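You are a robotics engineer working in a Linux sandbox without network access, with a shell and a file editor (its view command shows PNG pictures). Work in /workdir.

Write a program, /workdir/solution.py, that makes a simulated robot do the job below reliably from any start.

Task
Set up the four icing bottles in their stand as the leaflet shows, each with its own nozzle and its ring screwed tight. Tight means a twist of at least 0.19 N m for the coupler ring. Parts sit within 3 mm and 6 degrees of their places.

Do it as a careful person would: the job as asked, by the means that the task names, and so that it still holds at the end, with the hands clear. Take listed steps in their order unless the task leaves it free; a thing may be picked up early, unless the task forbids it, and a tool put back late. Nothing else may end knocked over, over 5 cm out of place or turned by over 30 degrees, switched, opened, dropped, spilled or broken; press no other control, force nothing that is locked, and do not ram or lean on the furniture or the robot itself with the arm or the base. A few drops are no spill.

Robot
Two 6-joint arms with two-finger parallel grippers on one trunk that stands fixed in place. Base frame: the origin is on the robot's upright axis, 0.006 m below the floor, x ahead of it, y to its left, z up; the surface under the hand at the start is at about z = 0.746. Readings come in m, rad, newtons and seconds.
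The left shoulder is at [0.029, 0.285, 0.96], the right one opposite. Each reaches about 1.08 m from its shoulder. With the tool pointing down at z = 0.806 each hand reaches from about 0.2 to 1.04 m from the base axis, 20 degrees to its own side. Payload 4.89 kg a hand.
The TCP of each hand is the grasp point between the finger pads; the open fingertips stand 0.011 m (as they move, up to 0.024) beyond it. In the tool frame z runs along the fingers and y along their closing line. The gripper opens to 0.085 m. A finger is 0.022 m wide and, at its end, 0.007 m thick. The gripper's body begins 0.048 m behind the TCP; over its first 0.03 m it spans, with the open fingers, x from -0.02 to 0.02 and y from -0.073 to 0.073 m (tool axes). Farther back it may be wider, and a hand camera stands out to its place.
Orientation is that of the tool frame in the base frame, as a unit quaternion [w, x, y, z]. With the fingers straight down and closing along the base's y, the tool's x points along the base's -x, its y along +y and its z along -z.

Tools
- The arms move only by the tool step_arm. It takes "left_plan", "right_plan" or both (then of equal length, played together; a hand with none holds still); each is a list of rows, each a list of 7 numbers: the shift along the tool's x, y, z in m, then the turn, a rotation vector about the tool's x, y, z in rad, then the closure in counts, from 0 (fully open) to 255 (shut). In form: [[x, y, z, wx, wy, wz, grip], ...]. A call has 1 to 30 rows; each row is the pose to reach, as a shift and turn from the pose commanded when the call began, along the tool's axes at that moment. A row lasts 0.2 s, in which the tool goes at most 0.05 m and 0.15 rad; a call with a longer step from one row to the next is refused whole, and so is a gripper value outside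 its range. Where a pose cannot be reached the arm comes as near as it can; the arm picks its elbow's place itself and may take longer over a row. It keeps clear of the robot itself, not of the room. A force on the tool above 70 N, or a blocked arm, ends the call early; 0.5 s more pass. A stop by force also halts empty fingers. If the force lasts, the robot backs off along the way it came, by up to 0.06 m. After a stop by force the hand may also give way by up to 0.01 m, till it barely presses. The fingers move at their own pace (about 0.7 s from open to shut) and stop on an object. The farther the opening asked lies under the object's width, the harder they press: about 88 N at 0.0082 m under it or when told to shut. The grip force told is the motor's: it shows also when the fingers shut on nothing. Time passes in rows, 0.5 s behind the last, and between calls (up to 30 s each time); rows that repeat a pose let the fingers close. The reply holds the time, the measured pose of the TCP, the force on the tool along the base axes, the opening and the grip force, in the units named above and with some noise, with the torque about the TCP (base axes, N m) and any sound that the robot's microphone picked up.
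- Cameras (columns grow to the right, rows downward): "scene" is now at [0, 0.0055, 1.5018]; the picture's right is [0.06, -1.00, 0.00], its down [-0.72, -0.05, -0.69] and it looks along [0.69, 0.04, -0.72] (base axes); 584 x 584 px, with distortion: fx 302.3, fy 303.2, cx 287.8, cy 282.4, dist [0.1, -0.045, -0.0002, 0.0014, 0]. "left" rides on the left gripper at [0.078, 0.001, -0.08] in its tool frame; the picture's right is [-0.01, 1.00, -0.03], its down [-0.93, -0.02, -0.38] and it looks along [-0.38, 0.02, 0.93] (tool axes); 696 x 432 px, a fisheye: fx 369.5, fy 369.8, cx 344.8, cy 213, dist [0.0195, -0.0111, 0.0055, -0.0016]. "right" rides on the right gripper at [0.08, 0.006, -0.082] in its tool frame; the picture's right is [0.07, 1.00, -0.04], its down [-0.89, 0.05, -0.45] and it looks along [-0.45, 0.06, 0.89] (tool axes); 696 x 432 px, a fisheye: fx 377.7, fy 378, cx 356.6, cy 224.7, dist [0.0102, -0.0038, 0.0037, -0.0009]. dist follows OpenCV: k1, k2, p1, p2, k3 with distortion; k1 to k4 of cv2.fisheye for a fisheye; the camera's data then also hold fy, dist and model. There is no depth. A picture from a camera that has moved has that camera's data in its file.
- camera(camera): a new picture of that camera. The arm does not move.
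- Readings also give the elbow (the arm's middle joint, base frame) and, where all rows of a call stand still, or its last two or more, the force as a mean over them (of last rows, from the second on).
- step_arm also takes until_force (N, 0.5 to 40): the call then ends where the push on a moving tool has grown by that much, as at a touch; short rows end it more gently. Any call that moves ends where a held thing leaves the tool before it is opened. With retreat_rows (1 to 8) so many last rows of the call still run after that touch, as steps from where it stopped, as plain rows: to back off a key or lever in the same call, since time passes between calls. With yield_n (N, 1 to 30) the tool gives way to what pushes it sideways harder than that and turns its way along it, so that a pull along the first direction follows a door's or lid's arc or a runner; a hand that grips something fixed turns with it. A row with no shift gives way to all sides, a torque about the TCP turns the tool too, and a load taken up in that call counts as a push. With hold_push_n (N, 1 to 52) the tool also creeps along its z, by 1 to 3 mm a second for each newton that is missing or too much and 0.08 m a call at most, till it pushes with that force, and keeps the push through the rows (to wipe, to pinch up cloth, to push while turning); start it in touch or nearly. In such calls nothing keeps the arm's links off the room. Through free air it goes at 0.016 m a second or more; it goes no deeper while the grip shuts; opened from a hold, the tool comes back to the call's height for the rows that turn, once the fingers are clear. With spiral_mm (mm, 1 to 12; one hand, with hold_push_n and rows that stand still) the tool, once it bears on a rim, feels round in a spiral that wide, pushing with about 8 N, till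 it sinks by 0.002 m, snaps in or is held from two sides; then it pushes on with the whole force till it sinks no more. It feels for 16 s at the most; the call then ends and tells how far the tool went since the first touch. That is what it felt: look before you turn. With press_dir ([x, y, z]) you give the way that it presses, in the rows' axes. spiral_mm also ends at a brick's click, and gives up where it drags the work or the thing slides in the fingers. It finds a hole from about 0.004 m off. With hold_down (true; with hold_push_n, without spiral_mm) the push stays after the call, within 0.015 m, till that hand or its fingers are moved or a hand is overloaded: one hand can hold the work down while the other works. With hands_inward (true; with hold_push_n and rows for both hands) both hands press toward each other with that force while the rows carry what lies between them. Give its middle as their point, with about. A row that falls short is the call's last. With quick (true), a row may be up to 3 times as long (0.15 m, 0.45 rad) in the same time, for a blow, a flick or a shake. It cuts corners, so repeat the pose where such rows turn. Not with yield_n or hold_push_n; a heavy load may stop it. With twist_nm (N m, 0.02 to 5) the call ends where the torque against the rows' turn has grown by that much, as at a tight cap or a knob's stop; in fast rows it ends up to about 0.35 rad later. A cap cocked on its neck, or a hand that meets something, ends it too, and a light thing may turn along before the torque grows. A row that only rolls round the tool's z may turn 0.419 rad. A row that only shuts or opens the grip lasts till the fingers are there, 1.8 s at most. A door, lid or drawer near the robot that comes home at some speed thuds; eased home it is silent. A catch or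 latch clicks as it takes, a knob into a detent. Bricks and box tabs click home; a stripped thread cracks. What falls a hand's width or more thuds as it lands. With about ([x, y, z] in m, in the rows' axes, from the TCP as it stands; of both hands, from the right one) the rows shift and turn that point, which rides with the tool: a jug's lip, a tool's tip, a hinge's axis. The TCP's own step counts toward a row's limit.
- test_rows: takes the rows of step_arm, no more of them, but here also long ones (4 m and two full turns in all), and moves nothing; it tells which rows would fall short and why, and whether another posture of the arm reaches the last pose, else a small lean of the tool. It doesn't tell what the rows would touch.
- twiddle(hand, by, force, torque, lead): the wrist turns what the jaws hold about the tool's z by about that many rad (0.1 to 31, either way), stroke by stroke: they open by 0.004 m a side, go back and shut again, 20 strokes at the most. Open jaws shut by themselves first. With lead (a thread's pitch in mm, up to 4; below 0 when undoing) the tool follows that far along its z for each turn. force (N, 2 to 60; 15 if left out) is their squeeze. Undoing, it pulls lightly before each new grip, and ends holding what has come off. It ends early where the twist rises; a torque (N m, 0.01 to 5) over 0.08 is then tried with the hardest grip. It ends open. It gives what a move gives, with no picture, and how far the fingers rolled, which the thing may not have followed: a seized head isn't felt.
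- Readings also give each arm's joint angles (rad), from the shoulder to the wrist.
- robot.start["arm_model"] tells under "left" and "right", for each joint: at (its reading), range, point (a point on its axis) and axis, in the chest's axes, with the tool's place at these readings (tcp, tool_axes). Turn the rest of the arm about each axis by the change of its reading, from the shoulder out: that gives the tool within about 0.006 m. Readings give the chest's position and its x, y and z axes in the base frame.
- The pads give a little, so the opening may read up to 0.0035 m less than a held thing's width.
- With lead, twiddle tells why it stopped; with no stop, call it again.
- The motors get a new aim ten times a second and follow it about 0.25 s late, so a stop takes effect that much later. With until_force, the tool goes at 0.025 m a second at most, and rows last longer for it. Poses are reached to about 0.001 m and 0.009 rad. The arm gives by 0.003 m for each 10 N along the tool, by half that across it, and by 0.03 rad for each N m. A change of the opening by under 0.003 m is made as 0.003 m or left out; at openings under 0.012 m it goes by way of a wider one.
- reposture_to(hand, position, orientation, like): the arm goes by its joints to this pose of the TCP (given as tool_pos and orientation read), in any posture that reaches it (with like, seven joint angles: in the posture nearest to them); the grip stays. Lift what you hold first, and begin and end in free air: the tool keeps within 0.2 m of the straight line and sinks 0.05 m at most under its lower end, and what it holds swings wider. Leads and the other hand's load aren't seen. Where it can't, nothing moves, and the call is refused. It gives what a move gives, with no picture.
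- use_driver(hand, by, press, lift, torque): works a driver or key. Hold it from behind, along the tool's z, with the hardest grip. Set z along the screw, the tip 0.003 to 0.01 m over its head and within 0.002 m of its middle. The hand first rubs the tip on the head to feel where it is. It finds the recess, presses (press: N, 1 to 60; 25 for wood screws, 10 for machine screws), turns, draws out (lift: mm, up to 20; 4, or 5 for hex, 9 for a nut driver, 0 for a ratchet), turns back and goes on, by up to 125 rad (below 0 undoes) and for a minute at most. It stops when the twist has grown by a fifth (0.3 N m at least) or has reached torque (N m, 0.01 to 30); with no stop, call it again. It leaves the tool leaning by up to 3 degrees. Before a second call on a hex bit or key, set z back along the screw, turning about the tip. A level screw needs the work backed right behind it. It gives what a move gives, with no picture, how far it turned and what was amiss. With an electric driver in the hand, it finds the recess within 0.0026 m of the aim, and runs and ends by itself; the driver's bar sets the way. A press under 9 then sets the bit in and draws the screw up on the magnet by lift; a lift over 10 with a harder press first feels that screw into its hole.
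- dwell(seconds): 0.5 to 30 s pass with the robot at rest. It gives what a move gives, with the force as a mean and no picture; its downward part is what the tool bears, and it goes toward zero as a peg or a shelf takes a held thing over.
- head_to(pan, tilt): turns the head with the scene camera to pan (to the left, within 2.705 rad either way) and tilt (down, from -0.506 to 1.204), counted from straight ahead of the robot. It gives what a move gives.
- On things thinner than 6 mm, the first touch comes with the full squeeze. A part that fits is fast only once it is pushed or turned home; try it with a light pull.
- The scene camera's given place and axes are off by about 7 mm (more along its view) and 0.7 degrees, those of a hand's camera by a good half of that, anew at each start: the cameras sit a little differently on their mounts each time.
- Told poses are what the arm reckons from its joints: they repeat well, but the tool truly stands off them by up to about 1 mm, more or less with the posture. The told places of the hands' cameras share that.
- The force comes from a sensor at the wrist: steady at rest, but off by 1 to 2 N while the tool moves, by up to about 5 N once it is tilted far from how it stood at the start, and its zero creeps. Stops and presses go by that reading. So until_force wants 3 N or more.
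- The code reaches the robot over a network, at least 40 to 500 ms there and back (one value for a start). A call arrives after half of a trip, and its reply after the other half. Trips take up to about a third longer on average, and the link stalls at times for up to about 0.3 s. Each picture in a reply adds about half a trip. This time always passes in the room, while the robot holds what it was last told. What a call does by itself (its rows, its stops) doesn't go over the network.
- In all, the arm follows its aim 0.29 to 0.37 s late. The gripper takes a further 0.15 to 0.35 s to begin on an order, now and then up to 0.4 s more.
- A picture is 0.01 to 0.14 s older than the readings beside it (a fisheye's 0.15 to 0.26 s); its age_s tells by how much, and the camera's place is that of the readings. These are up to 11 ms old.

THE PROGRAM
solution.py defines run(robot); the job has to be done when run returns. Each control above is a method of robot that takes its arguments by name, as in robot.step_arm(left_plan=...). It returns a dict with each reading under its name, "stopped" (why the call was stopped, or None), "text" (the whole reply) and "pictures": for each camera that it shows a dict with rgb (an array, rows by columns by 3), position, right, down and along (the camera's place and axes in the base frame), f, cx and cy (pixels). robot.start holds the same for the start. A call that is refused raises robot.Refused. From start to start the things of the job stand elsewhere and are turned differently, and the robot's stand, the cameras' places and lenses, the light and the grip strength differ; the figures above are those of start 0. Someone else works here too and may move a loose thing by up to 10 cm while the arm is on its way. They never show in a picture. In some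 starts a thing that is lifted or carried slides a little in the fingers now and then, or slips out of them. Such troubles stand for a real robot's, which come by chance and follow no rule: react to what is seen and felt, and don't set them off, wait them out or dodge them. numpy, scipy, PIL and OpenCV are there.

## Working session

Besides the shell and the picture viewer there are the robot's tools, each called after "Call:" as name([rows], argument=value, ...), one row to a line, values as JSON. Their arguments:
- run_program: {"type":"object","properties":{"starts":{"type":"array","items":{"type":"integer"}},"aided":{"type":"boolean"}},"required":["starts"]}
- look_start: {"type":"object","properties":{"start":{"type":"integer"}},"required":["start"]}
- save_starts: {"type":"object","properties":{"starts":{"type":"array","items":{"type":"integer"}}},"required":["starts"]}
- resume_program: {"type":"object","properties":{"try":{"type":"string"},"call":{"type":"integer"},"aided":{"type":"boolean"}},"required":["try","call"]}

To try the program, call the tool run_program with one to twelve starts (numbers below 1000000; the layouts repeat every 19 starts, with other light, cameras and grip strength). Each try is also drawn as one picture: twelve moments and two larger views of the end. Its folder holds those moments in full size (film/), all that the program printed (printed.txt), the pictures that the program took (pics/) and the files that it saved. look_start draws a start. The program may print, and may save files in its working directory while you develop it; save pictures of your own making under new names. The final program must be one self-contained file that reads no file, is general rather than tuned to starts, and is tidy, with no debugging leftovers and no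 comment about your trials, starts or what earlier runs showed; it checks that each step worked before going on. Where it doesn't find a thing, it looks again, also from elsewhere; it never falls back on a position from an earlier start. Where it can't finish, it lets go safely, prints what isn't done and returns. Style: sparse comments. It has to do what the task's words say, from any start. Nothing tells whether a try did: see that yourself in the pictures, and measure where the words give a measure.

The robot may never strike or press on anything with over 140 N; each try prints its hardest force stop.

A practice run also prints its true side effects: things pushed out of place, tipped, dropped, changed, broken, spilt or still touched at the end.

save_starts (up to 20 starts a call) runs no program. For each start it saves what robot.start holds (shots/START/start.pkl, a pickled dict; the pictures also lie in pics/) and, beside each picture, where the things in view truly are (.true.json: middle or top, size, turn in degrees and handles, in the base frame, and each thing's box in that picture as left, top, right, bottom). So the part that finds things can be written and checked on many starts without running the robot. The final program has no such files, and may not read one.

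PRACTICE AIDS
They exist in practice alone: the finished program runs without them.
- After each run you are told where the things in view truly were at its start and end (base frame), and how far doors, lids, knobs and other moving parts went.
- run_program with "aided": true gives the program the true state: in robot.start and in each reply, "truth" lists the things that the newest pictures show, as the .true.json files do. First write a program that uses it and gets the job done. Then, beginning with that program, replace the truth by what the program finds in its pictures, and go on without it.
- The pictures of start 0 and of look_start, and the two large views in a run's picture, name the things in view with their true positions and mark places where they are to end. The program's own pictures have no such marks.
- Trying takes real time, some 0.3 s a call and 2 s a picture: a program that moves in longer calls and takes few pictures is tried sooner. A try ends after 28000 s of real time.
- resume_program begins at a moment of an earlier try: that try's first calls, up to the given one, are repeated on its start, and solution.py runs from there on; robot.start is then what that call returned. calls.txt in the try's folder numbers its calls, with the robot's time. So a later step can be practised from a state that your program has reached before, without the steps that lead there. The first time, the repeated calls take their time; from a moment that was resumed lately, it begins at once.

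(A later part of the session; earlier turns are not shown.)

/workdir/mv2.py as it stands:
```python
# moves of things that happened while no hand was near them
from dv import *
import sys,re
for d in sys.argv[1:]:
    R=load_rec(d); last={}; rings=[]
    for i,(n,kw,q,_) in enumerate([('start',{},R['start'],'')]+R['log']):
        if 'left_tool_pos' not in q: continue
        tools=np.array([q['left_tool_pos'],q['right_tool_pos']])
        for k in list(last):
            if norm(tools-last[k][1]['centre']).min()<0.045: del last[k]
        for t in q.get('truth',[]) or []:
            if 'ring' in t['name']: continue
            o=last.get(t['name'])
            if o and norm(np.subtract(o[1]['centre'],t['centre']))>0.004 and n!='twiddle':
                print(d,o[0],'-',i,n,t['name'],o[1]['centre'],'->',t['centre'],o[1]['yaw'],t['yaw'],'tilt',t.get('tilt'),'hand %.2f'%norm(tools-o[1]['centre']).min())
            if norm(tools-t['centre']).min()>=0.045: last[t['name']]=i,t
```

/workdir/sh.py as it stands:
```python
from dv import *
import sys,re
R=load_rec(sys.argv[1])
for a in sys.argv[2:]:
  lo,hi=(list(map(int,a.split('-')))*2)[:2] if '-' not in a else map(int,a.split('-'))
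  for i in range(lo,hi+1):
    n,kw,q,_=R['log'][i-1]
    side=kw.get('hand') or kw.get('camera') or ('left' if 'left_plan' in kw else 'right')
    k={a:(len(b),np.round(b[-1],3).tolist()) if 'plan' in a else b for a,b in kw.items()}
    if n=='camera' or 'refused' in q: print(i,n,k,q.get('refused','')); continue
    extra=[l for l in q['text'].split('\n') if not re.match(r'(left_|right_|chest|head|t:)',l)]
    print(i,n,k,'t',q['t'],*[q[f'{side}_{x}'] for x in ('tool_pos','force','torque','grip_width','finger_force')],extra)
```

View /workdir/v/a.png

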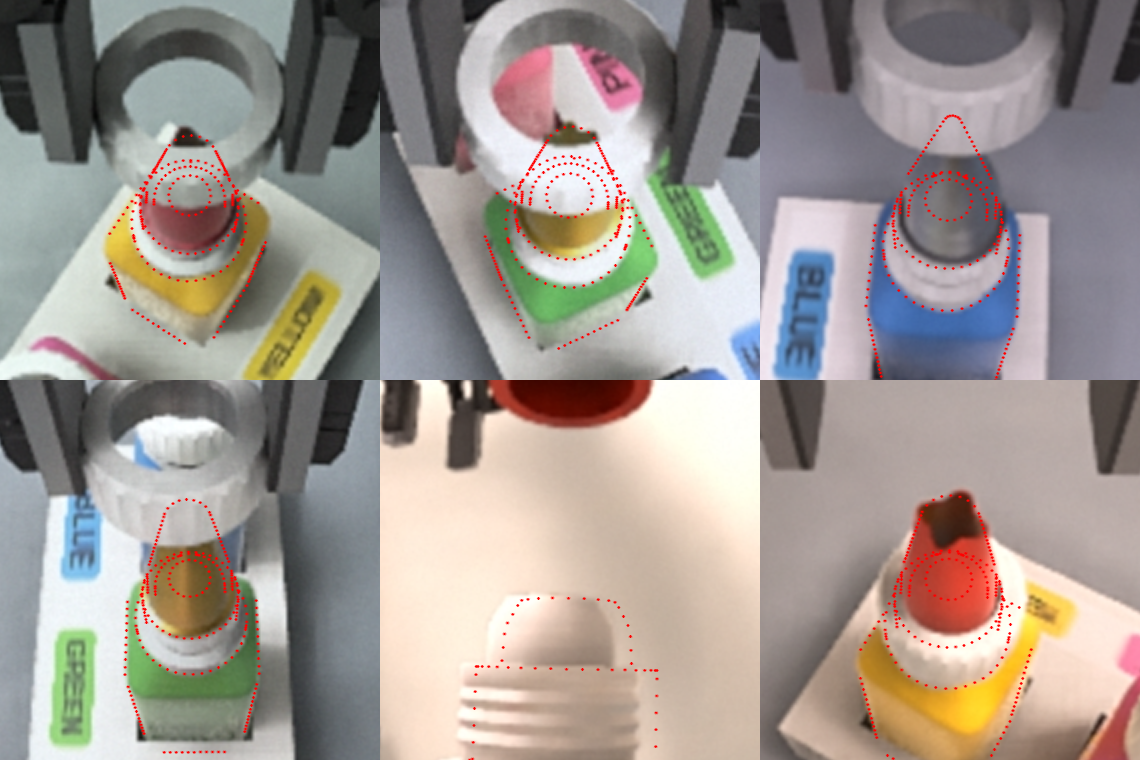

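```bash
cd /workdir && python3 mv2.py runs/019* runs/018* 2>&1 | grep -v "^==" | cut -c1-200 | head -20; python3 sh.py runs/019_start99 113 | cut -c1-200; grep -B3 "no longer" runs/019_start116/log.txt
```

```text
runs/019_start106 230 - 231 step_arm pink icing bottle [0.558, -0.023, 0.807] -> [0.561, -0.018, 0.807] 54.0 52.0 tilt 0 hand 0.15
runs/019_start106 230 - 231 step_arm yellow icing bottle [0.502, 0.019, 0.807] -> [0.506, 0.025, 0.807] -126.0 -128.0 tilt 0 hand 0.22
runs/019_start106 230 - 231 step_arm petal icing nozzle [0.558, -0.023, 0.879] -> [0.561, -0.019, 0.879] -81.0 -83.0 tilt 0 hand 0.14
runs/019_start106 230 - 231 step_arm drop icing nozzle [0.502, 0.019, 0.875] -> [0.506, 0.025, 0.875] -51.0 -53.0 tilt 0 hand 0.21
runs/019_start106 359 - 360 step_arm bottle stand [0.596, -0.029, 0.755] -> [0.594, -0.033, 0.755] 142.0 139.0 tilt 0 hand 0.16
runs/019_start106 359 - 360 step_arm blue icing bottle [0.671, -0.105, 0.807] -> [0.665, -0.112, 0.807] 49.0 47.0 tilt 0 hand 0.22
runs/019_start106 359 - 360 step_arm green icing bottle [0.616, -0.061, 0.807] -> [0.612, -0.066, 0.807] -132.0 -134.0 tilt 0 hand 0.15
runs/019_start106 359 - 360 step_arm round icing nozzle [0.671, -0.105, 0.878] -> [0.665, -0.112, 0.878] -75.0 -78.0 tilt 0 hand 0.21
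runs/019_start106 359 - 360 step_arm star icing nozzle [0.616, -0.062, 0.877] -> [0.612, -0.066, 0.877] -179.0 178.0 tilt 0 hand 0.14
runs/019_start116 185 - 187 step_arm drop icing nozzle [0.796, -0.355, 0.757] -> [0.808, -0.383, 0.757] 98.0 98.0 tilt 0 hand 0.06
runs/018_start100 316 - 318 step_arm star icing nozzle [0.516, 0.108, 0.884] -> [0.482, 0.109, 0.791] 25.0 3.0 tilt 102 hand 0.12
runs/018_start106 393 - 394 step_arm yellow icing bottle [0.508, 0.014, 0.808] -> [0.51, 0.01, 0.808] -127.0 -126.0 tilt 5 hand 0.07
runs/018_start106 397 - 398 step_arm yellow icing bottle [0.509, 0.01, 0.808] -> [0.512, 0.007, 0.808] -126.0 -126.0 tilt 5 hand 0.07
runs/018_start109 428 - 429 step_arm yellow icing bottle [0.789, -0.011, 0.809] -> [0.79, -0.015, 0.809] -6.0 -6.0 tilt 5 hand 0.07
runs/018_start109 440 - 441 step_arm yellow icing bottle [0.79, -0.023, 0.808] -> [0.79, -0.027, 0.809] -8.0 -9.0 tilt 5 hand 0.07
runs/018_start113 217 - 218 step_arm yellow icing bottle [0.59, 0.079, 0.802] -> [0.59, 0.083, 0.802] 80.0 80.0 tilt 0 hand 0.22
runs/018_start113 286 - 287 step_arm green icing bottle [0.733, 0.049, 0.805] -> [0.731, 0.052, 0.803] 79.0 79.0 tilt 2 hand 0.07
runs/018_start113 288 - 289 step_arm green icing bottle [0.732, 0.05, 0.804] -> [0.734, 0.046, 0.804] 79.0 78.0 tilt 6 hand 0.07
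runs/018_start113 292 - 293 step_arm blue icing bottle [0.8, 0.035, 0.802] -> [0.801, 0.031, 0.802] 166.0 166.0 tilt 0 hand 0.09
runs/018_start113 292 - 293 step_arm round icing nozzle [0.8, 0.036, 0.873] -> [0.801, 0.031, 0.873] -119.0 -119.0 tilt 0 hand 0.06
113 step_arm {'left_plan': (30, [-0.336, -0.095, -0.112, 0.364, -0.002, -1.4, 143.876])} t 337.5 [0.7729, 0.3576, 0.8772] [0.0, 0.4, 0.3] [-0.09, -0.02, 0.01] 0.0372 0.1 ["left joints allow a turn abo
[186] sits [ 0.3851 -0.0895  0.0428] 0.714
[186] PLAN the red nozzle True right cost 3.5 beta -15 open 0.036 tilt 0
[188] confirm [-0.4083 -1.0628 -0.0016] 0.009 0.184
[188] PRINT Trying again: the red nozzle is no longer where it was.
```

```bash
cd /workdir && ls && cat build.sh && wc -l dev/*.py && cat dev/p1_core.py dev/p2_fit.py
```

```text
__pycache__
build.sh
dev
dv.py
ed.py
fake.py
j6.py
lo.py
ly.py
mv.py
mv2.py
pics
rp.py
rp2.py
runs
sh.py
shots
solution.py
st.py
start0
survey.py
t1.py
t10.py
t11.py
t12.py
t13.py
t14.py
t15.py
t16.py
t17.py
t2.py
t3.py
t4.py
t5.py
t6.py
t7.py
t8.py
t9.py
tr.py
v
#!/bin/sh
cd /workdir
cat dev/p[0-9]*_*.py > solution.py
[ "$1" = final ] || cat dev/z_rec.py >> solution.py
python3 -m py_compile solution.py && wc -l solution.py
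   27 dev/base0.py
  207 dev/p1_core.py
   73 dev/p2_fit.py
  179 dev/p3_shapes.py
  101 dev/p4_find.py
  236 dev/p5_parts.py
  211 dev/p6_arm.py
  203 dev/p7_world.py
  128 dev/p8_plan.py
  535 dev/p9_job.py
   62 dev/z_rec.py
 1962 total
"""Sets up four icing bottles: bottles into the stand, nozzles on, rings screwed tight."""
import itertools
from collections import Counter, namedtuple
from contextlib import suppress
from functools import cached_property

import cv2
import numpy as np
from scipy.optimize import linear_sum_assignment
from scipy.spatial.transform import Rotation

UP = np.array([0.0, 0.0, 1.0])
DOWN = np.diag([-1.0, 1.0, -1.0])


def vec(*values):
    return np.array(values, float)


def norm(v):
    return np.linalg.norm(v, axis=-1)


def unit(v):
    return v / np.maximum(norm(v), 1e-12)[..., None]


def turn(rotvec):
    return cv2.Rodrigues(np.asarray(rotvec, float))[0]


def rotvec(R):
    return Rotation.from_matrix(R).as_rotvec()


def yawed(angle):
    return turn(UP * angle)


def heading(v):
    return np.arctan2(v[1], v[0])


def level(angle):
    return vec(np.cos(angle), np.sin(angle), 0)


def wrap(angle, period=2 * np.pi):
    return (angle + period / 2) % period - period / 2


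def between(a, b):
    return np.arctan2(norm(np.cross(a, b)), a @ b)


def swing(a, b):
    """The shortest rotation that takes direction a to direction b."""
    cross = np.cross(a, b)
    if norm(cross) < 1e-9:
        return np.eye(3) if a @ b > 0 else turn(np.pi * frame_along(a)[:, 0])
    return turn(unit(cross) * between(a, b))


def frame_along(axis):
    x = unit(np.cross(np.eye(3)[np.argmin(np.abs(axis))], axis))
    return np.stack([x, np.cross(axis, x), axis], 1)


def grid(xs, ys, step):
    return vec(*itertools.product(*(np.arange(low, high + step / 2, step) for low, high in (xs, ys)), [0]))


class Pose:
    def __init__(self, p, R):
        self.p, self.R = np.array(p, float), np.array(R, float)

    def __matmul__(self, other):
        return Pose(self.p + self.R @ other.p, self.R @ other.R)

    def inverse(self):
        return Pose(-self.R.T @ self.p, self.R.T)

    def place(self, points):
        return self.p + points @ self.R.T

    def local(self, points):
        return (points - self.p) @ self.R

    def shifted(self, by):
        return Pose(self.p + by, self.R)

    def spun(self, angle):
        return Pose(self.p, self.R @ yawed(angle))

    def backed(self, distance):
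        return self.shifted(-distance * self.axis)

    @property
    def axis(self):
        return self.R[:, 2]

    @property
    def yaw(self):
        return heading(self.R[:, 0])

    @property
    def tilt(self):
        return between(self.axis, UP)


class View:
    """A picture and its camera. `mount` is the camera's shared correction: shift and turn in its own axes."""

    def __init__(self, picture, mount, white=200.0):
        self.rgb = np.ascontiguousarray(picture["rgb"])
        self.image = cv2.GaussianBlur(self.rgb.astype(np.float32), (0, 0), 0.8)
        self.size = vec(self.rgb.shape[1], self.rgb.shape[0])
        self.told_eye = np.array(picture["position"], float)
        u, _, vt = np.linalg.svd(np.stack([picture[k] for k in ("right", "down", "along")], 1))
        self.told_axes = u @ vt
        self.f = vec(picture["f"], picture.get("fy", picture["f"]))
        self.c = vec(picture["cx"], picture["cy"])
        self.dist = np.array(picture.get("dist", np.zeros(5)), float)
        self.fisheye = picture.get("model") == "fisheye"
        self.mount, self.white = mount, white
        self.free = np.ones(self.rgb.shape[:2], np.uint8)

    def block(self, points, margin):
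        hull = cv2.convexHull(np.round(self.project(points)).astype(np.int32))
        cv2.fillConvexPoly(self.free, hull, 0)
        cv2.polylines(self.free, [hull], True, 0, 2 * margin + 1)

    def block_balls(self, balls):
        rays = self.rays(np.stack(np.meshgrid(*map(np.arange, self.size)), -1))
        for toward, radius in zip(balls[:, :3] - self.eye, balls[:, 3]):
            self.free[rays @ toward > np.sqrt(max(toward @ toward - radius ** 2, 0))] = 0

    @property
    def eye(self):
        return self.told_eye + self.told_axes @ self.mount[:3]

    @property
    def axes(self):
        return self.told_axes @ turn(self.mount[3:])

    def project(self, points):
        q = (points - self.eye) @ self.axes
        x, y, z = q[..., 0], q[..., 1], q[..., 2]
        k = self.dist
        if self.fisheye:
            r = np.maximum(np.hypot(x, y), 1e-9)
            t = np.minimum(np.arctan2(r, z), 1.5)
            t2 = t * t
            scale = t * (1 + t2 * (k[0] + t2 * (k[1] + t2 * (k[2] + t2 * k[3])))) / r
            x, y = x * scale, y * scale
        else:
            x, y = x / np.maximum(z, 1e-3), y / np.maximum(z, 1e-3)
            r2 = np.minimum(x * x + y * y, 2.5)
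            scale = 1 + r2 * (k[0] + r2 * (k[1] + r2 * k[4]))
            x, y = (x * scale + 2 * k[2] * x * y + k[3] * (r2 + 2 * x * x),
                    y * scale + k[2] * (r2 + 2 * y * y) + 2 * k[3] * x * y)
        return np.stack([x, y], -1) * self.f + self.c

    def rays(self, pixels):
        m = (np.asarray(pixels, float) - self.c) / self.f
        k = self.dist
        r = np.maximum(norm(m), 1e-9)
        t = r.copy()
        for _ in range(8):
            t2 = t * t
            if self.fisheye:
                t = r / (1 + t2 * (k[0] + t2 * (k[1] + t2 * (k[2] + t2 * k[3]))))
            else:
                t2 = np.minimum(t2, 2.5)
                t = r / (1 + t2 * (k[0] + t2 * (k[1] + t2 * k[4])))
        if not self.fisheye:
            t = np.arctan(t)
        return np.concatenate([m * (np.sin(t) / r)[..., None], np.cos(t)[..., None]], -1) @ self.axes.T

    def on_plane(self, pixels, z):
        d = self.rays(pixels)
        return self.eye + d * ((z - self.eye[2]) / np.minimum(d[..., 2], -1e-3))[..., None]

    def shows(self, pixels, margin=3):
        inside = np.all((pixels >= margin) & (pixels <= self.size - 1 - margin), -1)
        u = np.clip(pixels, 0, self.size - 1).astype(int)
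        return inside & (self.free[u[..., 1], u[..., 0]] > 0)

    def sample(self, pixels, image=None):
        image = self.image if image is None else image
        flat = np.asarray(pixels, np.float32).reshape(-1, 2)
        padded = np.zeros((-(-max(len(flat), 1) // 1024) * 1024, 2), np.float32)
        padded[:len(flat)] = flat
        out = cv2.remap(image, padded.reshape(-1, 1024, 2), None, cv2.INTER_LINEAR, borderMode=cv2.BORDER_REPLICATE)
        return out.reshape(len(padded), -1)[:len(flat)].reshape(np.shape(pixels)[:-1] + image.shape[2:])

    @cached_property
    def edges(self):
        """For each of eight directions, how clearly an edge with that normal lies near each pixel."""
        smooth = cv2.GaussianBlur(np.log(self.image + 30), (0, 0), 0.8)
        g = cv2.Sobel(smooth, -1, 1, 0) + 1j * cv2.Sobel(smooth, -1, 0, 1)
        tensor = cv2.GaussianBlur((g * g).mean(-1).view(np.float32).reshape(*g.shape[:2], 2), (0, 0), 0.8)
        size, angle = np.sqrt(norm(tensor)) / 8, np.arctan2(tensor[..., 1], tensor[..., 0]) / 2
        clear = np.clip((size - 0.004) / 0.014, 0, 1) * (size > 0.6 * cv2.dilate(size, np.ones((5, 5))))
        spread = cv2.getStructuringElement(cv2.MORPH_ELLIPSE, (5, 5))
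        maps = [cv2.GaussianBlur(cv2.dilate(clear * np.cos(angle - k * np.pi / 8) ** 8, spread), (0, 0), 1) for k in range(8)]
        return np.where(self.free[..., None] > 0, np.stack(maps, -1), 0.3).astype(np.float32)


# Edge fitting. An outline is (points, tangents, sign, used): the thing lies to the left of the tangent as the
# camera sees it; sign is 1 where it is the brighter side, -1 where it is the darker one, 0 where either may be.

def outline_pixels(view, points, tangents):
    pixels = view.project(points)
    along = unit(view.project(points + 1e-4 * tangents) - pixels)
    return pixels, np.stack([along[..., 1], -along[..., 0]], -1)


def edge_strength(step, sign):
    return np.where(sign == 0, norm(step) / np.sqrt(3), sign * step.mean(-1))


def find_edges(view, pixels, normals, sign, reach):
    """Offset of the best edge along each normal, and its strength."""
    offsets = np.arange(-reach - 1.5, reach + 1.6, 0.5)
    line = pixels[:, None] + offsets[:, None] * normals[:, None]
    side = 1.2 * np.stack([-normals[:, 1], normals[:, 0]], -1)[:, None]
    profile = (view.sample(line) + view.sample(line + side) + view.sample(line - side)) / 3
    strength = edge_strength(profile[:, 4:] - profile[:, :-4], sign[:, None])
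    inner = strength[:, 1:-1]
    peak = (inner >= strength[:, :-2]) & (inner > strength[:, 2:]) & (inner > 0)
    merit = np.where(peak, np.sqrt(np.maximum(inner, 0)) * np.exp(-0.5 * (offsets[3:-3] / reach) ** 2), 0)
    best, i = merit.argmax(1), np.arange(len(pixels))
    a, b, c = (strength[i, best + k] for k in range(3))
    shift = np.clip(0.5 * (a - c) / np.minimum(a - 2 * b + c, -1e-6), -0.5, 0.5)
    return offsets[3:-3][best] + 0.5 * shift, np.where(merit[i, best] > 0, b, 0)


def fit_edges(outlines, start, sigma, reaches, faint=8.0, centre=None):
    """Adjusts parameters till outlines(x), a list of (view, outline), lies on edges; also gives each view's support."""
    x, sigma = np.array(start, float), np.asarray(sigma, float)
    centre = x.copy() if centre is None else centre
    for reach in reaches:
        seen, normals, offsets, weights = [], [], [], []
        for view, (points, tangents, sign, used) in outlines(x):
            pixels, normal = outline_pixels(view, points, tangents)
            offset, strength = find_edges(view, pixels, normal, sign, reach)
            ok = used & view.shows(pixels)
            seen.append((pixels, ok, offset, strength))
            normals.append(normal)
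            offsets.append(offset)
            weights.append(ok * np.clip(strength / faint - 0.25, 0, 1) ** 2)
        normals, offsets, weights = map(np.concatenate, (normals, offsets, weights))
        here = np.concatenate([s[0] for s in seen])
        J = np.empty((len(here), len(x)))
        for k, step in enumerate(np.diag(sigma * 1e-2)):
            moved = np.concatenate([view.project(o[0]) for view, o in outlines(x + step)])
            J[:, k] = ((moved - here) * normals).sum(1) * 100
        delta, width = np.zeros(len(x)), max(0.7, 0.4 * reach)
        for _ in range(6):
            w = weights / (1 + ((offsets - J @ delta) / width) ** 2) ** 2
            delta = np.linalg.solve((J.T * w) @ J + np.eye(len(x)), (J.T * w) @ offsets + (centre - x) / sigma)
        x = x + delta * sigma
    support = [(((np.abs(offset) < 1.2) & (strength > faint / 2) & ok).sum(), ok.sum()) for _, ok, offset, strength in seen]
    outlines(x)
    return x, np.array(support)


def polygon_outline(corners, spacing, inset):
    points, tangents = [], []
    for a, b in zip(corners, np.roll(corners, -1, 0)):
        length = norm(b - a)
        s = np.linspace(inset, length - inset, int(length / spacing) + 1)
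        points.append(a + s[:, None] * unit(b - a))
        tangents.append(np.tile(unit(b - a), (len(s), 1)))
    return np.vstack(points), np.vstack(tangents)


def rectangle(x, y, half_x, half_y):
    return vec(x, y, 0) + vec([-1, -1, 0], [1, -1, 0], [1, 1, 0], [-1, 1, 0]) * vec(half_x, half_y, 0)
```

```bash
cd /workdir && cat dev/p9_job.py
```

```text
# Moving about and looking

def fit_level(outline_of, views, guess, sigma, reaches, mount=None, hidden=None):
    """A level pattern's pose, and the share of its outline found in each view; may also correct a camera's mount."""
    def outlines(x):
        if mount is not None:
            mount[:] = x[4:]
        *outline, used = outline_of(Pose(x[:3], yawed(x[3])))
        return [(view, (*outline, used & ~covered)) for view, covered in zip(views, covers)]

    points = outline_of(guess)[0]
    covers = [hidden(points, view.eye) if hidden else np.zeros(len(points), bool) for view in views]
    start = [*guess.p, guess.yaw]
    if mount is not None:
        start, sigma = start + [0] * 6, [*sigma] + [0.003] * 3 + [0.007] * 3
    x, support = fit_edges(outlines, start, sigma, reaches)
    return Pose(x[:3], yawed(x[3])), support[:, 0] / np.maximum(support[:, 1], 15)


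class Surveyor:
    def __init__(self, robot):
        self.link = Link(robot)
        self.left, self.right = self.arms = [Arm(self.link, side) for side in ("left", "right")]
        self.world = World(self.arms)
        self.head_mount = np.zeros(6)

    def other(self, arm):
        return self.left if arm is self.right else self.right

    def go(self, arm, goal):
        rows = self.world.route(arm, goal, max(arm.asked, arm.opening))
        stopped = arm.follow(rows) if rows else "there is no clear way"
        if stopped:
            self.world.mishaps.append(goal)
            raise Stuck(f"the {arm.side} hand did not arrive: {stopped}")

    def park(self, arm):
        rest = self.world.rest(arm)
        if norm(arm.tool.p - rest.p) > 0.03:
            self.go(arm, rest)

    def tour(self, arm, tools):
        """Pictures from these poses, nearest first."""
        def way(tool):
            return norm(tool.p - arm.tool.p) / 0.3 + norm(Posture(arm, tool).angles - Posture(arm, arm.tool).angles)

        views, tools = [], list(tools)
        while tools:
            tools.sort(key=way)
            rows = self.world.route(arm, tools.pop(0), max(arm.asked, arm.opening))
            if rows is not None and not arm.follow(rows + rows[-1:]):
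                if arm.asked < OPEN:
                    arm.grip(OPEN)
                views.append(arm.picture())
        return views

    def circle(self, arm, target, distance, count):
        """Pictures of one place, with the hand turned as many ways as it can be."""
        self.park(self.other(arm))
        tools = self.world.viewpoints(arm, target, distance, (-0.3, 0, 0.3))
        chosen = sorted(tools, key=lambda tool: norm(rotvec(tool.R.T @ arm.tool.R)))[:1]
        while 0 < len(chosen) < count:
            chosen.append(max(tools, key=lambda tool: min(norm(rotvec(tool.R.T @ c.R) * (2, 2, 1)) for c in chosen)))
        return self.tour(arm, chosen)

    def see_scene(self):
        view = View(self.link.call("camera", camera="scene")["pictures"]["scene"], self.head_mount)
        view.block_balls(np.vstack([arm.bulk(arm.tool) for arm in self.arms]) + (0, 0, 0, 0.005))
        self.world.scenes.append(view)
        self.read_scenes()

    def read_scenes(self):
        world = self.world
        world.wall = spot_wall(world.scenes, world.table) or world.wall
        world.leaflet = spot_leaflet(world.scenes, world.table) or world.leaflet
        world.pan = spot_pan(world.scenes, world.table) or world.pan
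        log("scenes", *[x and np.r_[x.p[:2], x.yaw] for x in (world.wall, world.leaflet, world.pan)])

    def look_around(self):
        world = self.world
        for pan in (0.0, 0.3, -0.3, None):
            self.see_scene()
            world.stand = spot_stand(world.scenes, world.table)
            if all((world.wall, world.leaflet, world.pan, world.stand)):
                return
            if pan is not None:
                self.link.call("head_to", pan=pan, tilt=0.85)
        raise Stuck("the stand, the nozzle pan and the leaflet are not all in sight")

    def calibrate(self, arm):
        """Measures the empty stand, and with it the table's height and how the hand's camera sits and sees white."""
        world = self.world
        for _ in range(4):
            arm.mount[:] = 0
            views = self.circle(arm, world.stand.p, 0.26, 5)
            world.stand = spot_stand(views, world.table, around(world.stand, 0.15)) or world.stand
            for pockets in (0, 1, -1) if len(views) > 3 else ():
                guess = world.stand.shifted(pockets * POCKET_PITCH * world.stand.R[:, 0])
                stand, support = fit_level(stand_outline, views, guess, (0.01, 0.01, 0.01, 0.03),
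                                           (12, 12, 8, 5, 3, 2, 2), arm.mount)
                log("calibrate", arm.side, stand.p, np.degrees(stand.yaw), support)
                if support.mean() > 0.87 and support.min() > 0.6:
                    world.stand, world.table = stand, stand.p[2] - STAND_HEIGHT
                    plain = [view.project(stand.place(grid((-0.14, 0.14), (-0.017, -0.017), 0.02))) for view in views]
                    arm.white = np.median(np.vstack([v.sample(p)[v.shows(p)] for v, p in zip(views, plain)]), 0)
                    return
        raise Stuck("the stand cannot be measured")

    def correct_scene(self):
        """Corrects the head's camera by the stand as the hand has measured it."""
        def outlines(x):
            scene.mount[:] = x
            return [(scene, stand_outline(stand))]

        scene, stand = self.world.scenes[-1], self.world.stand
        seen = spot_stand([scene], self.world.table, around(stand, 0.06)) or stand
        rough = np.r_[0, 0, 0, rotvec(swing(seen.p - scene.eye, stand.p - scene.eye)) @ scene.axes]
        _, support = fit_edges(outlines, rough, [0.006, 0.006, 0.01] + [0.012] * 3, (4, 3, 2, 2))
        log("scene", support[0])
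        if support[0, 0] > 0.85 * support[0, 1]:
            self.world.doubt = 0.02
        else:
            scene.mount[:] = rough
        self.read_scenes()

    def measure_pan(self, views):
        world = self.world
        guesses = [world.pan, spot_pan(views, world.table, around(world.pan, 0.12)) or world.pan]
        pan, support = best_fit(fit_level(mat_outline, views, guess.shifted(by), (0.02, 0.02, 0.0001, 0.1), (8, 6, 4, 3, 2))
                                for guess in guesses for by in grid((-0.008, 0.008), (-0.008, 0.008), 0.008))
        log("pan", (pan.p - world.pan.p) * 1e3, (pan.p - guesses[1].p) * 1e3, support.mean())
        if support.mean() > 0.7:
            world.pan = pan

    def find_stand(self, arm):
        """Looks for the stand again, and takes what is seated in it along."""
        world = self.world
        views = self.circle(arm, world.stand.p, 0.33, 3)
        fits = [fit_level(stand_outline, views, guess, (0.01, 0.01, 0.0005, 0.03), (12, 8, 5, 3, 2))
                for guess in (world.stand, spot_stand(views, world.table, around(world.stand, 0.15))) if guess and views]
        log("find stand", *[(np.round(1e3 * (f[0].p - world.stand.p)), f[1]) for f in fits])
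        if not fits or best_fit(fits)[1].mean() < 0.45:
            raise Stuck("the stand is not clearly seen")
        world.move_stand(best_fit(fits)[0])

    def survey(self, frame, xs, ys, kinds, wanted=3.5):
        """Looks over a patch of the table for the loose parts of these kinds."""
        world = self.world
        area = frame.place(grid(xs, ys, 0.03))
        area = area[world.on_table(area, 0.06) & (area[:, 0] > 0.25)]
        if not len(area):
            return
        area[:, 2] = world.table + (0.06 if Bottle in kinds else 0.015)
        arm = self.left if area[:, 1].mean() > world.stand.p[1] else self.right
        self.park(self.other(arm))
        views = self.tour(arm, world.coverage(arm, area, wanted, 0.3 if Bottle in kinds else 0.26))
        if not views:
            return
        if Bottle not in kinds:
            self.measure_pan(views)
        ground = world.ground(frame.place(grid(np.add(xs, (-0.03, 0.03)), np.add(ys, (-0.03, 0.03)), 0.003)))
        sought = [part for part in world.parts if isinstance(part, kinds) and not part.seated
                  and (not part.known or norm(area[:, :2] - part.middle[:2]).min() < 0.025)]
        certain = [part for part in world.parts if part.known and part not in sought]
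        for kind in kinds:
            loose = [part for part in sought if isinstance(part, kind)]
            if loose:
                certain += recognise(loose, views, ground, certain)
        log("survey", len(views), "views", *[f"\n   {p} {p.middle} {np.degrees(p.pose.tilt):.0f}" for p in certain if p in sought])

    def search(self, part):
        """Looks for a missing part where it was last, then further round, then over the whole table."""
        world = self.world
        near = world.pan.p if part.last_seen is None else part.last_seen
        patches = sorted(world.wall.place(grid((-0.25, 0.15), (-1.02, -0.22), 0.4)), key=lambda p: norm(p - near))
        for middle, reach in [(near, 0.11), (near, 0.22)] * (part.last_seen is not None) + [(p, 0.2) for p in patches]:
            self.survey(Pose(middle, world.wall.R), (-reach, reach), (-reach, reach),
                        (Bottle,) if isinstance(part, Bottle) else (Ring, Nozzle))
            if part.known:
                return
        raise Missing(f"{part} is nowhere to be seen")

    def get_bearings(self):
        world = self.world
        self.look_around()
        for arm in self.arms:
            self.park(arm)
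        self.see_scene()
        self.calibrate(self.right)
        self.correct_scene()
        self.survey(world.pan, (-0.17, 0.13), (-0.23, 0.16), (Ring, Nozzle), 4)
        self.calibrate(self.left)
        self.survey(world.wall, (-0.39, 0.21), (-0.49, -0.07), (Bottle,), 3)
        for part in world.parts:
            if not part.known:
                with suppress(Missing):
                    self.search(part)
        world.unknown_below = 0.0


# The job

def close_to(pose, place):
    log("sits", (pose.p - place.p) * 1e3, np.degrees(between(pose.axis, place.axis)))
    return norm(pose.p - place.p) < 0.0025 and between(pose.axis, place.axis) < np.radians(5)


class Job(Surveyor):
    def __init__(self, robot):
        super().__init__(robot)
        self.bottles = [Bottle(colour, BOTTLE) for colour in COLOURS]
        self.nozzles = [Nozzle(metal, CONES[metal]) for metal in NOZZLES]
        self.rings = [Ring("white", RING) for _ in COLOURS]
        self.world.parts = self.bottles + self.nozzles + self.rings
        self.busy = self.left

    def set_of(self, part):
        """The bottle, nozzle and ring that belong together."""
        return self.world.parts[self.world.parts.index(part) % 4::4]

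    def seat_of(self, part):
        if isinstance(part, Bottle):
            pocket = vec(POCKET_X[self.bottles.index(part)], POCKET_Y, POCKET_FLOOR - STAND_HEIGHT)
            return self.world.stand @ Pose(pocket, np.eye(3))
        return self.set_of(part)[0].pose @ Pose((NECK_TOP if isinstance(part, Nozzle) else RING_START) * UP, np.eye(3))

    def place_of(self, part):
        """The seat; for a ring, the nearest place along its thread."""
        seat = self.seat_of(part)
        return seat.shifted(isinstance(part, Ring) * np.clip(part.pose.p[2] - seat.p[2], RING_HOME - RING_START, 0) * UP)

    def measure_seat(self, part, views):
        """Measures what the part goes into or onto; tells whether that is as it was thought to be."""
        world = self.world
        if isinstance(part, Bottle):
            stand, support = fit_level(stand_outline, views, world.stand, (0.002, 0.002, 0.0002, 0.005), (6, 4, 3, 2),
                                       hidden=world.hider())
            log("stand", (stand.p - world.stand.p) * 1e3, support)
            if support.mean() > 0.6:
                world.move_stand(stand)
            return support.mean() > 0.6
        pieces = self.set_of(part)
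        below = pieces[:pieces.index(part)]
        self.shift_set(part, self.seat_of(below[0]).p - below[0].pose.p)
        shift, support = fit_stack(below, views, world.hider)
        if support[0] > 0.45:
            self.shift_set(part, shift)
        log("neck", shift * 1e3, support, [round(tint_mismatch(colour_of(views, p.shape, p.pose, world.hider(p)), TINTS[p.tint]), 1).item() for p in below[1:]])
        return (norm(shift) < 0.004 and support[0] > 0.52 and (part.seated or support.min() > 0.52)
                and all(piece.shows_colour(views, world.hider(piece)) for piece in below[1:]))

    def shift_set(self, part, by):
        for piece in self.set_of(part):
            if piece.seated:
                piece.pose = piece.pose.shifted(by)

    def confirm(self, arm, part):
        """Looks at a part just before taking it, since it may have been moved."""
        pose, support = locate(part.shape, [arm.picture()], part.pose, vec(0.002, 0.002, 0), 0, 0.08,
                               shift=vec(0.002, 0.002, 0.0001), tilt=0.005, hidden=self.world.hider(part))
        log("confirm", (middle_of(part.shape, pose) - part.middle) * 1e3, np.degrees(between(pose.axis, part.pose.axis)), support)
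        if support > 0.5:
            part.rest_at(pose)
        elif part.last_seen is None or norm(part.last_seen - part.middle) > 0.002:
            part.lose()
            raise Stuck(f"{part} is no longer where it was")

    def pick(self, part, plan):
        arm = self.busy = plan.arm
        self.park(self.other(arm))
        part.pose = part.pose.spun(plan.spin)
        arm.asked = plan.opening
        self.go(arm, (part.pose @ plan.grasp).backed(part.hover))
        self.confirm(arm, part)
        tool = part.pose @ plan.grasp
        blocked = arm.line(tool.backed(0.03), until_force=5) or arm.line(tool, until_force=5)
        log("descended", tool.local(arm.tool.p) * 1e3, blocked, arm.reading("force"))
        if norm(arm.tool.p - tool.p) < 0.003:
            arm.settle(arm.tool.backed(0.0025) if blocked else tool, until_force=5)
            arm.grip(plan.width - SQUEEZE)
            log("gripped", arm.opening, arm.reading("finger_force"), arm.reading("force"))
            if arm.gripping and arm.opening < plan.width + 0.004:
                arm.load, arm.held = part, plan.grasp.inverse()
                arm.line(tool.shifted(0.03 * UP), 0.012)
                return
            arm.grip(plan.opening)
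        arm.line(tool.backed(part.hover), 0.015)
        self.world.mishaps.append(tool)
        part.lose()
        raise Stuck(f"the fingers did not get {part}")

    def aim(self, arm, goal):
        """The pose of the tool that puts its load at the goal."""
        now = arm.tool @ arm.held
        askew = rotvec(swing(now.axis, goal.axis))
        for share in (1, 0.7, 0.4, 0):
            R = turn(askew * share * (norm(askew) > 0.03))
            if isinstance(arm.load, Bottle) and goal.tilt < 0.1:
                R = yawed(wrap(goal.yaw - heading(R @ arm.tool.R[:, 1]), np.pi / 2)) @ R
            tool = Pose(goal.p, R @ now.R) @ arm.held.inverse()
            if (1 - share) * norm(askew) < 0.12 and self.world.gaps(arm, [tool], arm.opening, self.set_of(arm.load))[0] > -0.001:
                return tool
        raise Stuck(f"{arm.load} lies badly in the fingers")

    def carry(self, arm, goal):
        """Takes the load over the goal and sees how it lies in the fingers; returns that picture."""
        above = goal.shifted(arm.load.clearing * UP) @ arm.held.inverse()
        if between(above.place(arm.camera.p) - above.p, UP) < 0.45:
            above = above.shifted(-0.03 * unit(above.R[:, 0] * (1, 1, 0)))
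        self.go(arm, above)
        return self.see_load(arm)

    def see_load(self, arm):
        view = arm.picture()
        arm.load.pose = held_pose(arm.load, view, view.tool @ arm.held)
        arm.held = view.tool.inverse() @ arm.load.pose
        return view

    def lower(self, arm, goal, entry):
        """Lowers the load till it bears on something, and returns how far over the goal that is."""
        tool = self.aim(arm, goal)
        ready = tool.shifted((entry + 0.008) * UP)
        if not (arm.line(ready, until_force=5) or arm.settle(ready, until_force=5)):
            arm.line(tool.shifted(-0.006 * UP), 0.004, until_force=4)
        log("lowered", (arm.tool.p - tool.p) * 1e3, arm.reading("force"))
        return arm.tool.p[2] - tool.p[2]

    def release(self, arm):
        arm.load.pose, arm.load = arm.tool @ arm.held, None
        arm.grip(arm.opening + 0.012)
        arm.line(arm.tool.backed(RETREAT), 0.015, rest=2)

    def set_down(self, arm, goal):
        part = arm.load
        self.carry(arm, goal)
        self.lower(arm, goal, 0.01)
        self.release(arm)
        self.inspect(arm, part, goal)

    def inspect(self, arm, part, guess):
        """Measures a part from several sides."""
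        views = self.circle(arm, middle_of(part.shape, guess), 0.22, 3)
        pose, support = locate(part.shape, views, guess, vec(0.014, 0.014, 0.016), 32, 0.05, hidden=self.world.hider(part))
        log("inspect", (pose.p - guess.p) * 1e3, np.degrees(pose.tilt), support)
        if support < 0.5:
            part.pose = guess
            part.lose()
            raise Stuck(f"{part} is not where it was let go")
        part.rest_at(pose)
        return views

    def check_closely(self, arm, part):
        part.seated = False
        self.measure_seat(part, self.inspect(arm, part, self.seat_of(part)))
        if not close_to(part.pose, self.place_of(part)):
            raise Stuck(f"{part} does not sit in its place")
        part.pose, part.seated = self.place_of(part), True

    def check_seated(self, arm, part):
        part.pose, view = self.seat_of(part), arm.picture()
        self.measure_seat(part, [view])
        pose, support = fit_part(part.shape, [view], self.seat_of(part), vec(0.003, 0.003, 0.0002), 0.05, (8, 6, 4, 3, 2),
                                 self.world.hider(part))
        log("seated?", support)
        if support > 0.55 and close_to(pose, self.seat_of(part)):
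            part.pose, part.seated = self.seat_of(part), True
        else:
            self.check_closely(arm, part)

    def insert(self, arm, goal):
        part, helper = arm.load, self.other(arm)
        offset = self.seat_of(part).inverse() @ goal
        if not self.measure_seat(part, [self.carry(arm, goal)]):
            self.find_stand(helper)
            if not isinstance(part, Bottle):
                self.check_closely(helper, self.set_of(part)[isinstance(part, Ring)])
            self.park(helper)
            self.measure_seat(part, [self.carry(arm, self.seat_of(part) @ offset)])
        goal = self.seat_of(part) @ offset
        if self.lower(arm, goal, part.entry) > part.snag:
            arm.feel_in()
            self.see_load(arm)
            log("felt", (part.pose.p - goal.p) * 1e3)
            if part.pose.p[2] - goal.p[2] > 0.55 * part.entry:
                arm.line(arm.tool.shifted(0.02 * UP), 0.012)
                raise Stuck(f"{part} does not go into its place")
        self.release(arm)
        self.check_seated(arm, part)

    def try_seating(self, part):
        world = self.world
        if not part.known and part.last_seen is not None and norm((part.last_seen - self.seat_of(part).p)[:2]) < 0.04:
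            self.find_stand(self.busy)
            with suppress(Stuck):
                return self.check_closely(self.busy, part)
        if not part.known:
            self.search(part)
        seat, step = self.seat_of(part), 90 if isinstance(part, Bottle) else 15
        plan = plan_move(world, part, [seat.spun(a) for a in np.radians(np.arange(0, 360, step))], self.busy)
        direct = plan is not None
        plan = plan or plan_relay(world, part, self.busy)
        if plan is None:
            part.lose()
            raise Stuck(f"neither hand can get at {part}")
        log("PLAN", part, direct, plan.arm.side, "cost %.1f beta %.0f open %.3f tilt %.0f" % (plan.cost, np.degrees(np.arctan2(-plan.grasp.axis[0], -plan.grasp.axis[2])), plan.opening, np.degrees(part.pose.tilt)))
        self.pick(part, plan)
        (self.insert if direct else self.set_down)(plan.arm, plan.goal)

    def put_aside(self):
        """Sets down whatever a hand still holds."""
        for arm in self.arms:
            if arm.load:
                with suppress(Stuck):
                    self.carry(arm, plan_landing(self.world, arm))
            if arm.load:
                with suppress(Stuck):
                    arm.line(arm.tool.shifted((self.world.table - arm.tool.p[2]) * UP), until_force=4)
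                    part = arm.load
                    self.release(arm)
                    part.lose()

    def run_down(self, arm, angle):
        """Spins the loose ring along its thread with a light grip, and returns by how much."""
        rolled = 0.0
        for _ in range(3):
            if abs(angle) - rolled < 0.8:
                break
            reply = self.link.call("twiddle", hand=arm.side, by=float(angle - np.sign(angle) * rolled), force=10, torque=0.08,
                                   lead=float(np.sign(angle) * THREAD_PITCH))
            rolled += abs(reply.get("fingers rolled", 0))
            log("twiddle", rolled, reply["stopped"], arm.tool.p, arm.reading("force"))
            if reply["stopped"]:
                break
        return rolled

    def stroke(self, arm, first, way):
        """One slow, firm turn of the ring from or to the first grasp; its angle, and whether the twist ended it."""
        arm.roll_to(first.shifted((arm.tool.p - first.p) * UP).spun(STROKE * (way < 0)))
        arm.grip(Ring.width - 2 * SQUEEZE)
        start = arm.tool
        rows = [start.spun(angle).backed(-angle * THREAD_PITCH / 2000 / np.pi)
                for angle in np.linspace(0, way * STROKE, STROKE_ROWS + 1)[1:]]
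        stopped = arm.follow(rows, twist_nm=TWIST if way > 0 else 2 * TWIST)
        log("stroke", stopped, rotvec(start.R.T @ arm.tool.R)[2], arm.opening, arm.reading("force"), arm.reading("torque"))
        bears = arm.gripping and "torque" in (stopped or "")
        arm.grip(Ring.width + 0.012)
        return rotvec(start.R.T @ arm.tool.R)[2], bears

    def screw(self, arm, height):
        """Turns the ring between the fingers home from so high up; tells whether it then bears the twist."""
        due, first = 2000 * np.pi * height / THREAD_PITCH, arm.tool
        # Quick strokes stop late and would drag the stand round, so the last ones are slow.
        rolled, bears = self.run_down(arm, max(due - 2, 0)), False
        arm.asked = Ring.width + 0.012
        for _ in range(8):
            angle, bears = self.stroke(arm, first, 1)
            rolled += angle
            if bears or angle < STROKE / 2:
                break
        if bears and rolled < due - 6:
            # It binds far too early, so it is cocked: undo it and let it settle.
            self.stroke(arm, first, -1)
            self.run_down(arm, -rolled - 1)
            arm.grip(Ring.width + 0.012)
            return False
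        return bears

    def measure_ring(self, arm, ring, home):
        view = arm.picture()
        self.measure_seat(ring, [view])
        guess = self.seat_of(ring).shifted(home * UP)
        ring.pose, support = locate(RING, [view], guess, vec(0, 0, 0.01), 0, shift=vec(0.0001, 0.0001, 0.005), tilt=0.03,
                                    hidden=self.world.hider(ring))
        log("home?", (ring.pose.p - guess.p) * 1e3, np.degrees(ring.pose.tilt), support)
        if support < 0.5 or not close_to(ring.pose, guess):
            self.measure_seat(ring, self.inspect(arm, ring, guess))

    def try_tightening(self, ring):
        for second_look in (False, True):
            plan = plan_turning(self.world, ring, self.busy)
            if plan is None:
                raise Stuck("neither hand can turn the ring")
            arm = self.busy = plan.arm
            self.park(self.other(arm))
            arm.asked = plan.opening
            self.go(arm, (ring.pose.spun(plan.spin) @ plan.grasp).backed(RETREAT))
            if self.measure_seat(ring, [arm.picture()]) or second_look:
                break
            self.find_stand(arm)
        tool = ring.pose.spun(plan.spin) @ plan.grasp
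        height = ring.pose.p[2] - self.set_of(ring)[0].pose.p[2] - RING_HOME
        bears = not (arm.line(tool, until_force=5) or arm.settle(tool)) and self.screw(arm, height)
        arm.line(arm.tool.backed(RETREAT + 0.01), 0.015, rest=2)
        self.measure_ring(arm, ring, RING_HOME - RING_START)
        ring.tight = bears and close_to(ring.pose, self.seat_of(ring).shifted((RING_HOME - RING_START) * UP))
        ring.pose = self.place_of(ring)
        if not ring.tight:
            raise Stuck("the ring is not yet tight")

    def work(self):
        self.get_bearings()
        tries = Counter()
        while part := next((part for part in self.world.parts if not part.done), None):
            tries[part] += 1
            if tries[part] > 12:
                raise Stuck(f"all tries with {part} have failed")
            try:
                (self.try_tightening if part.seated else self.try_seating)(part)
            except Missing:
                raise
            except Stuck as trouble:
                print(f"Trying again: {trouble}.")
                self.put_aside()

    def finish(self):
        if self.world.unknown_below == 0:
            self.put_aside()
            for arm in (self.busy, self.other(self.busy)):
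                with suppress(Stuck):
                    self.park(arm)
        undone = [f"{part} is not in its place" for part in self.bottles + self.nozzles if not part.seated]
        undone += [f"the ring of {bottle} is not tight" for bottle, ring in zip(self.bottles, self.rings) if not ring.done]
        print("Not done: " + "; ".join(undone) + "." if undone else "All four bottles are set up.")


def run(robot):
    job = Job(robot)
    try:
        job.work()
    except Stuck as trouble:
        print(f"Stopping: {trouble}.")
    finally:
        job.finish()
```

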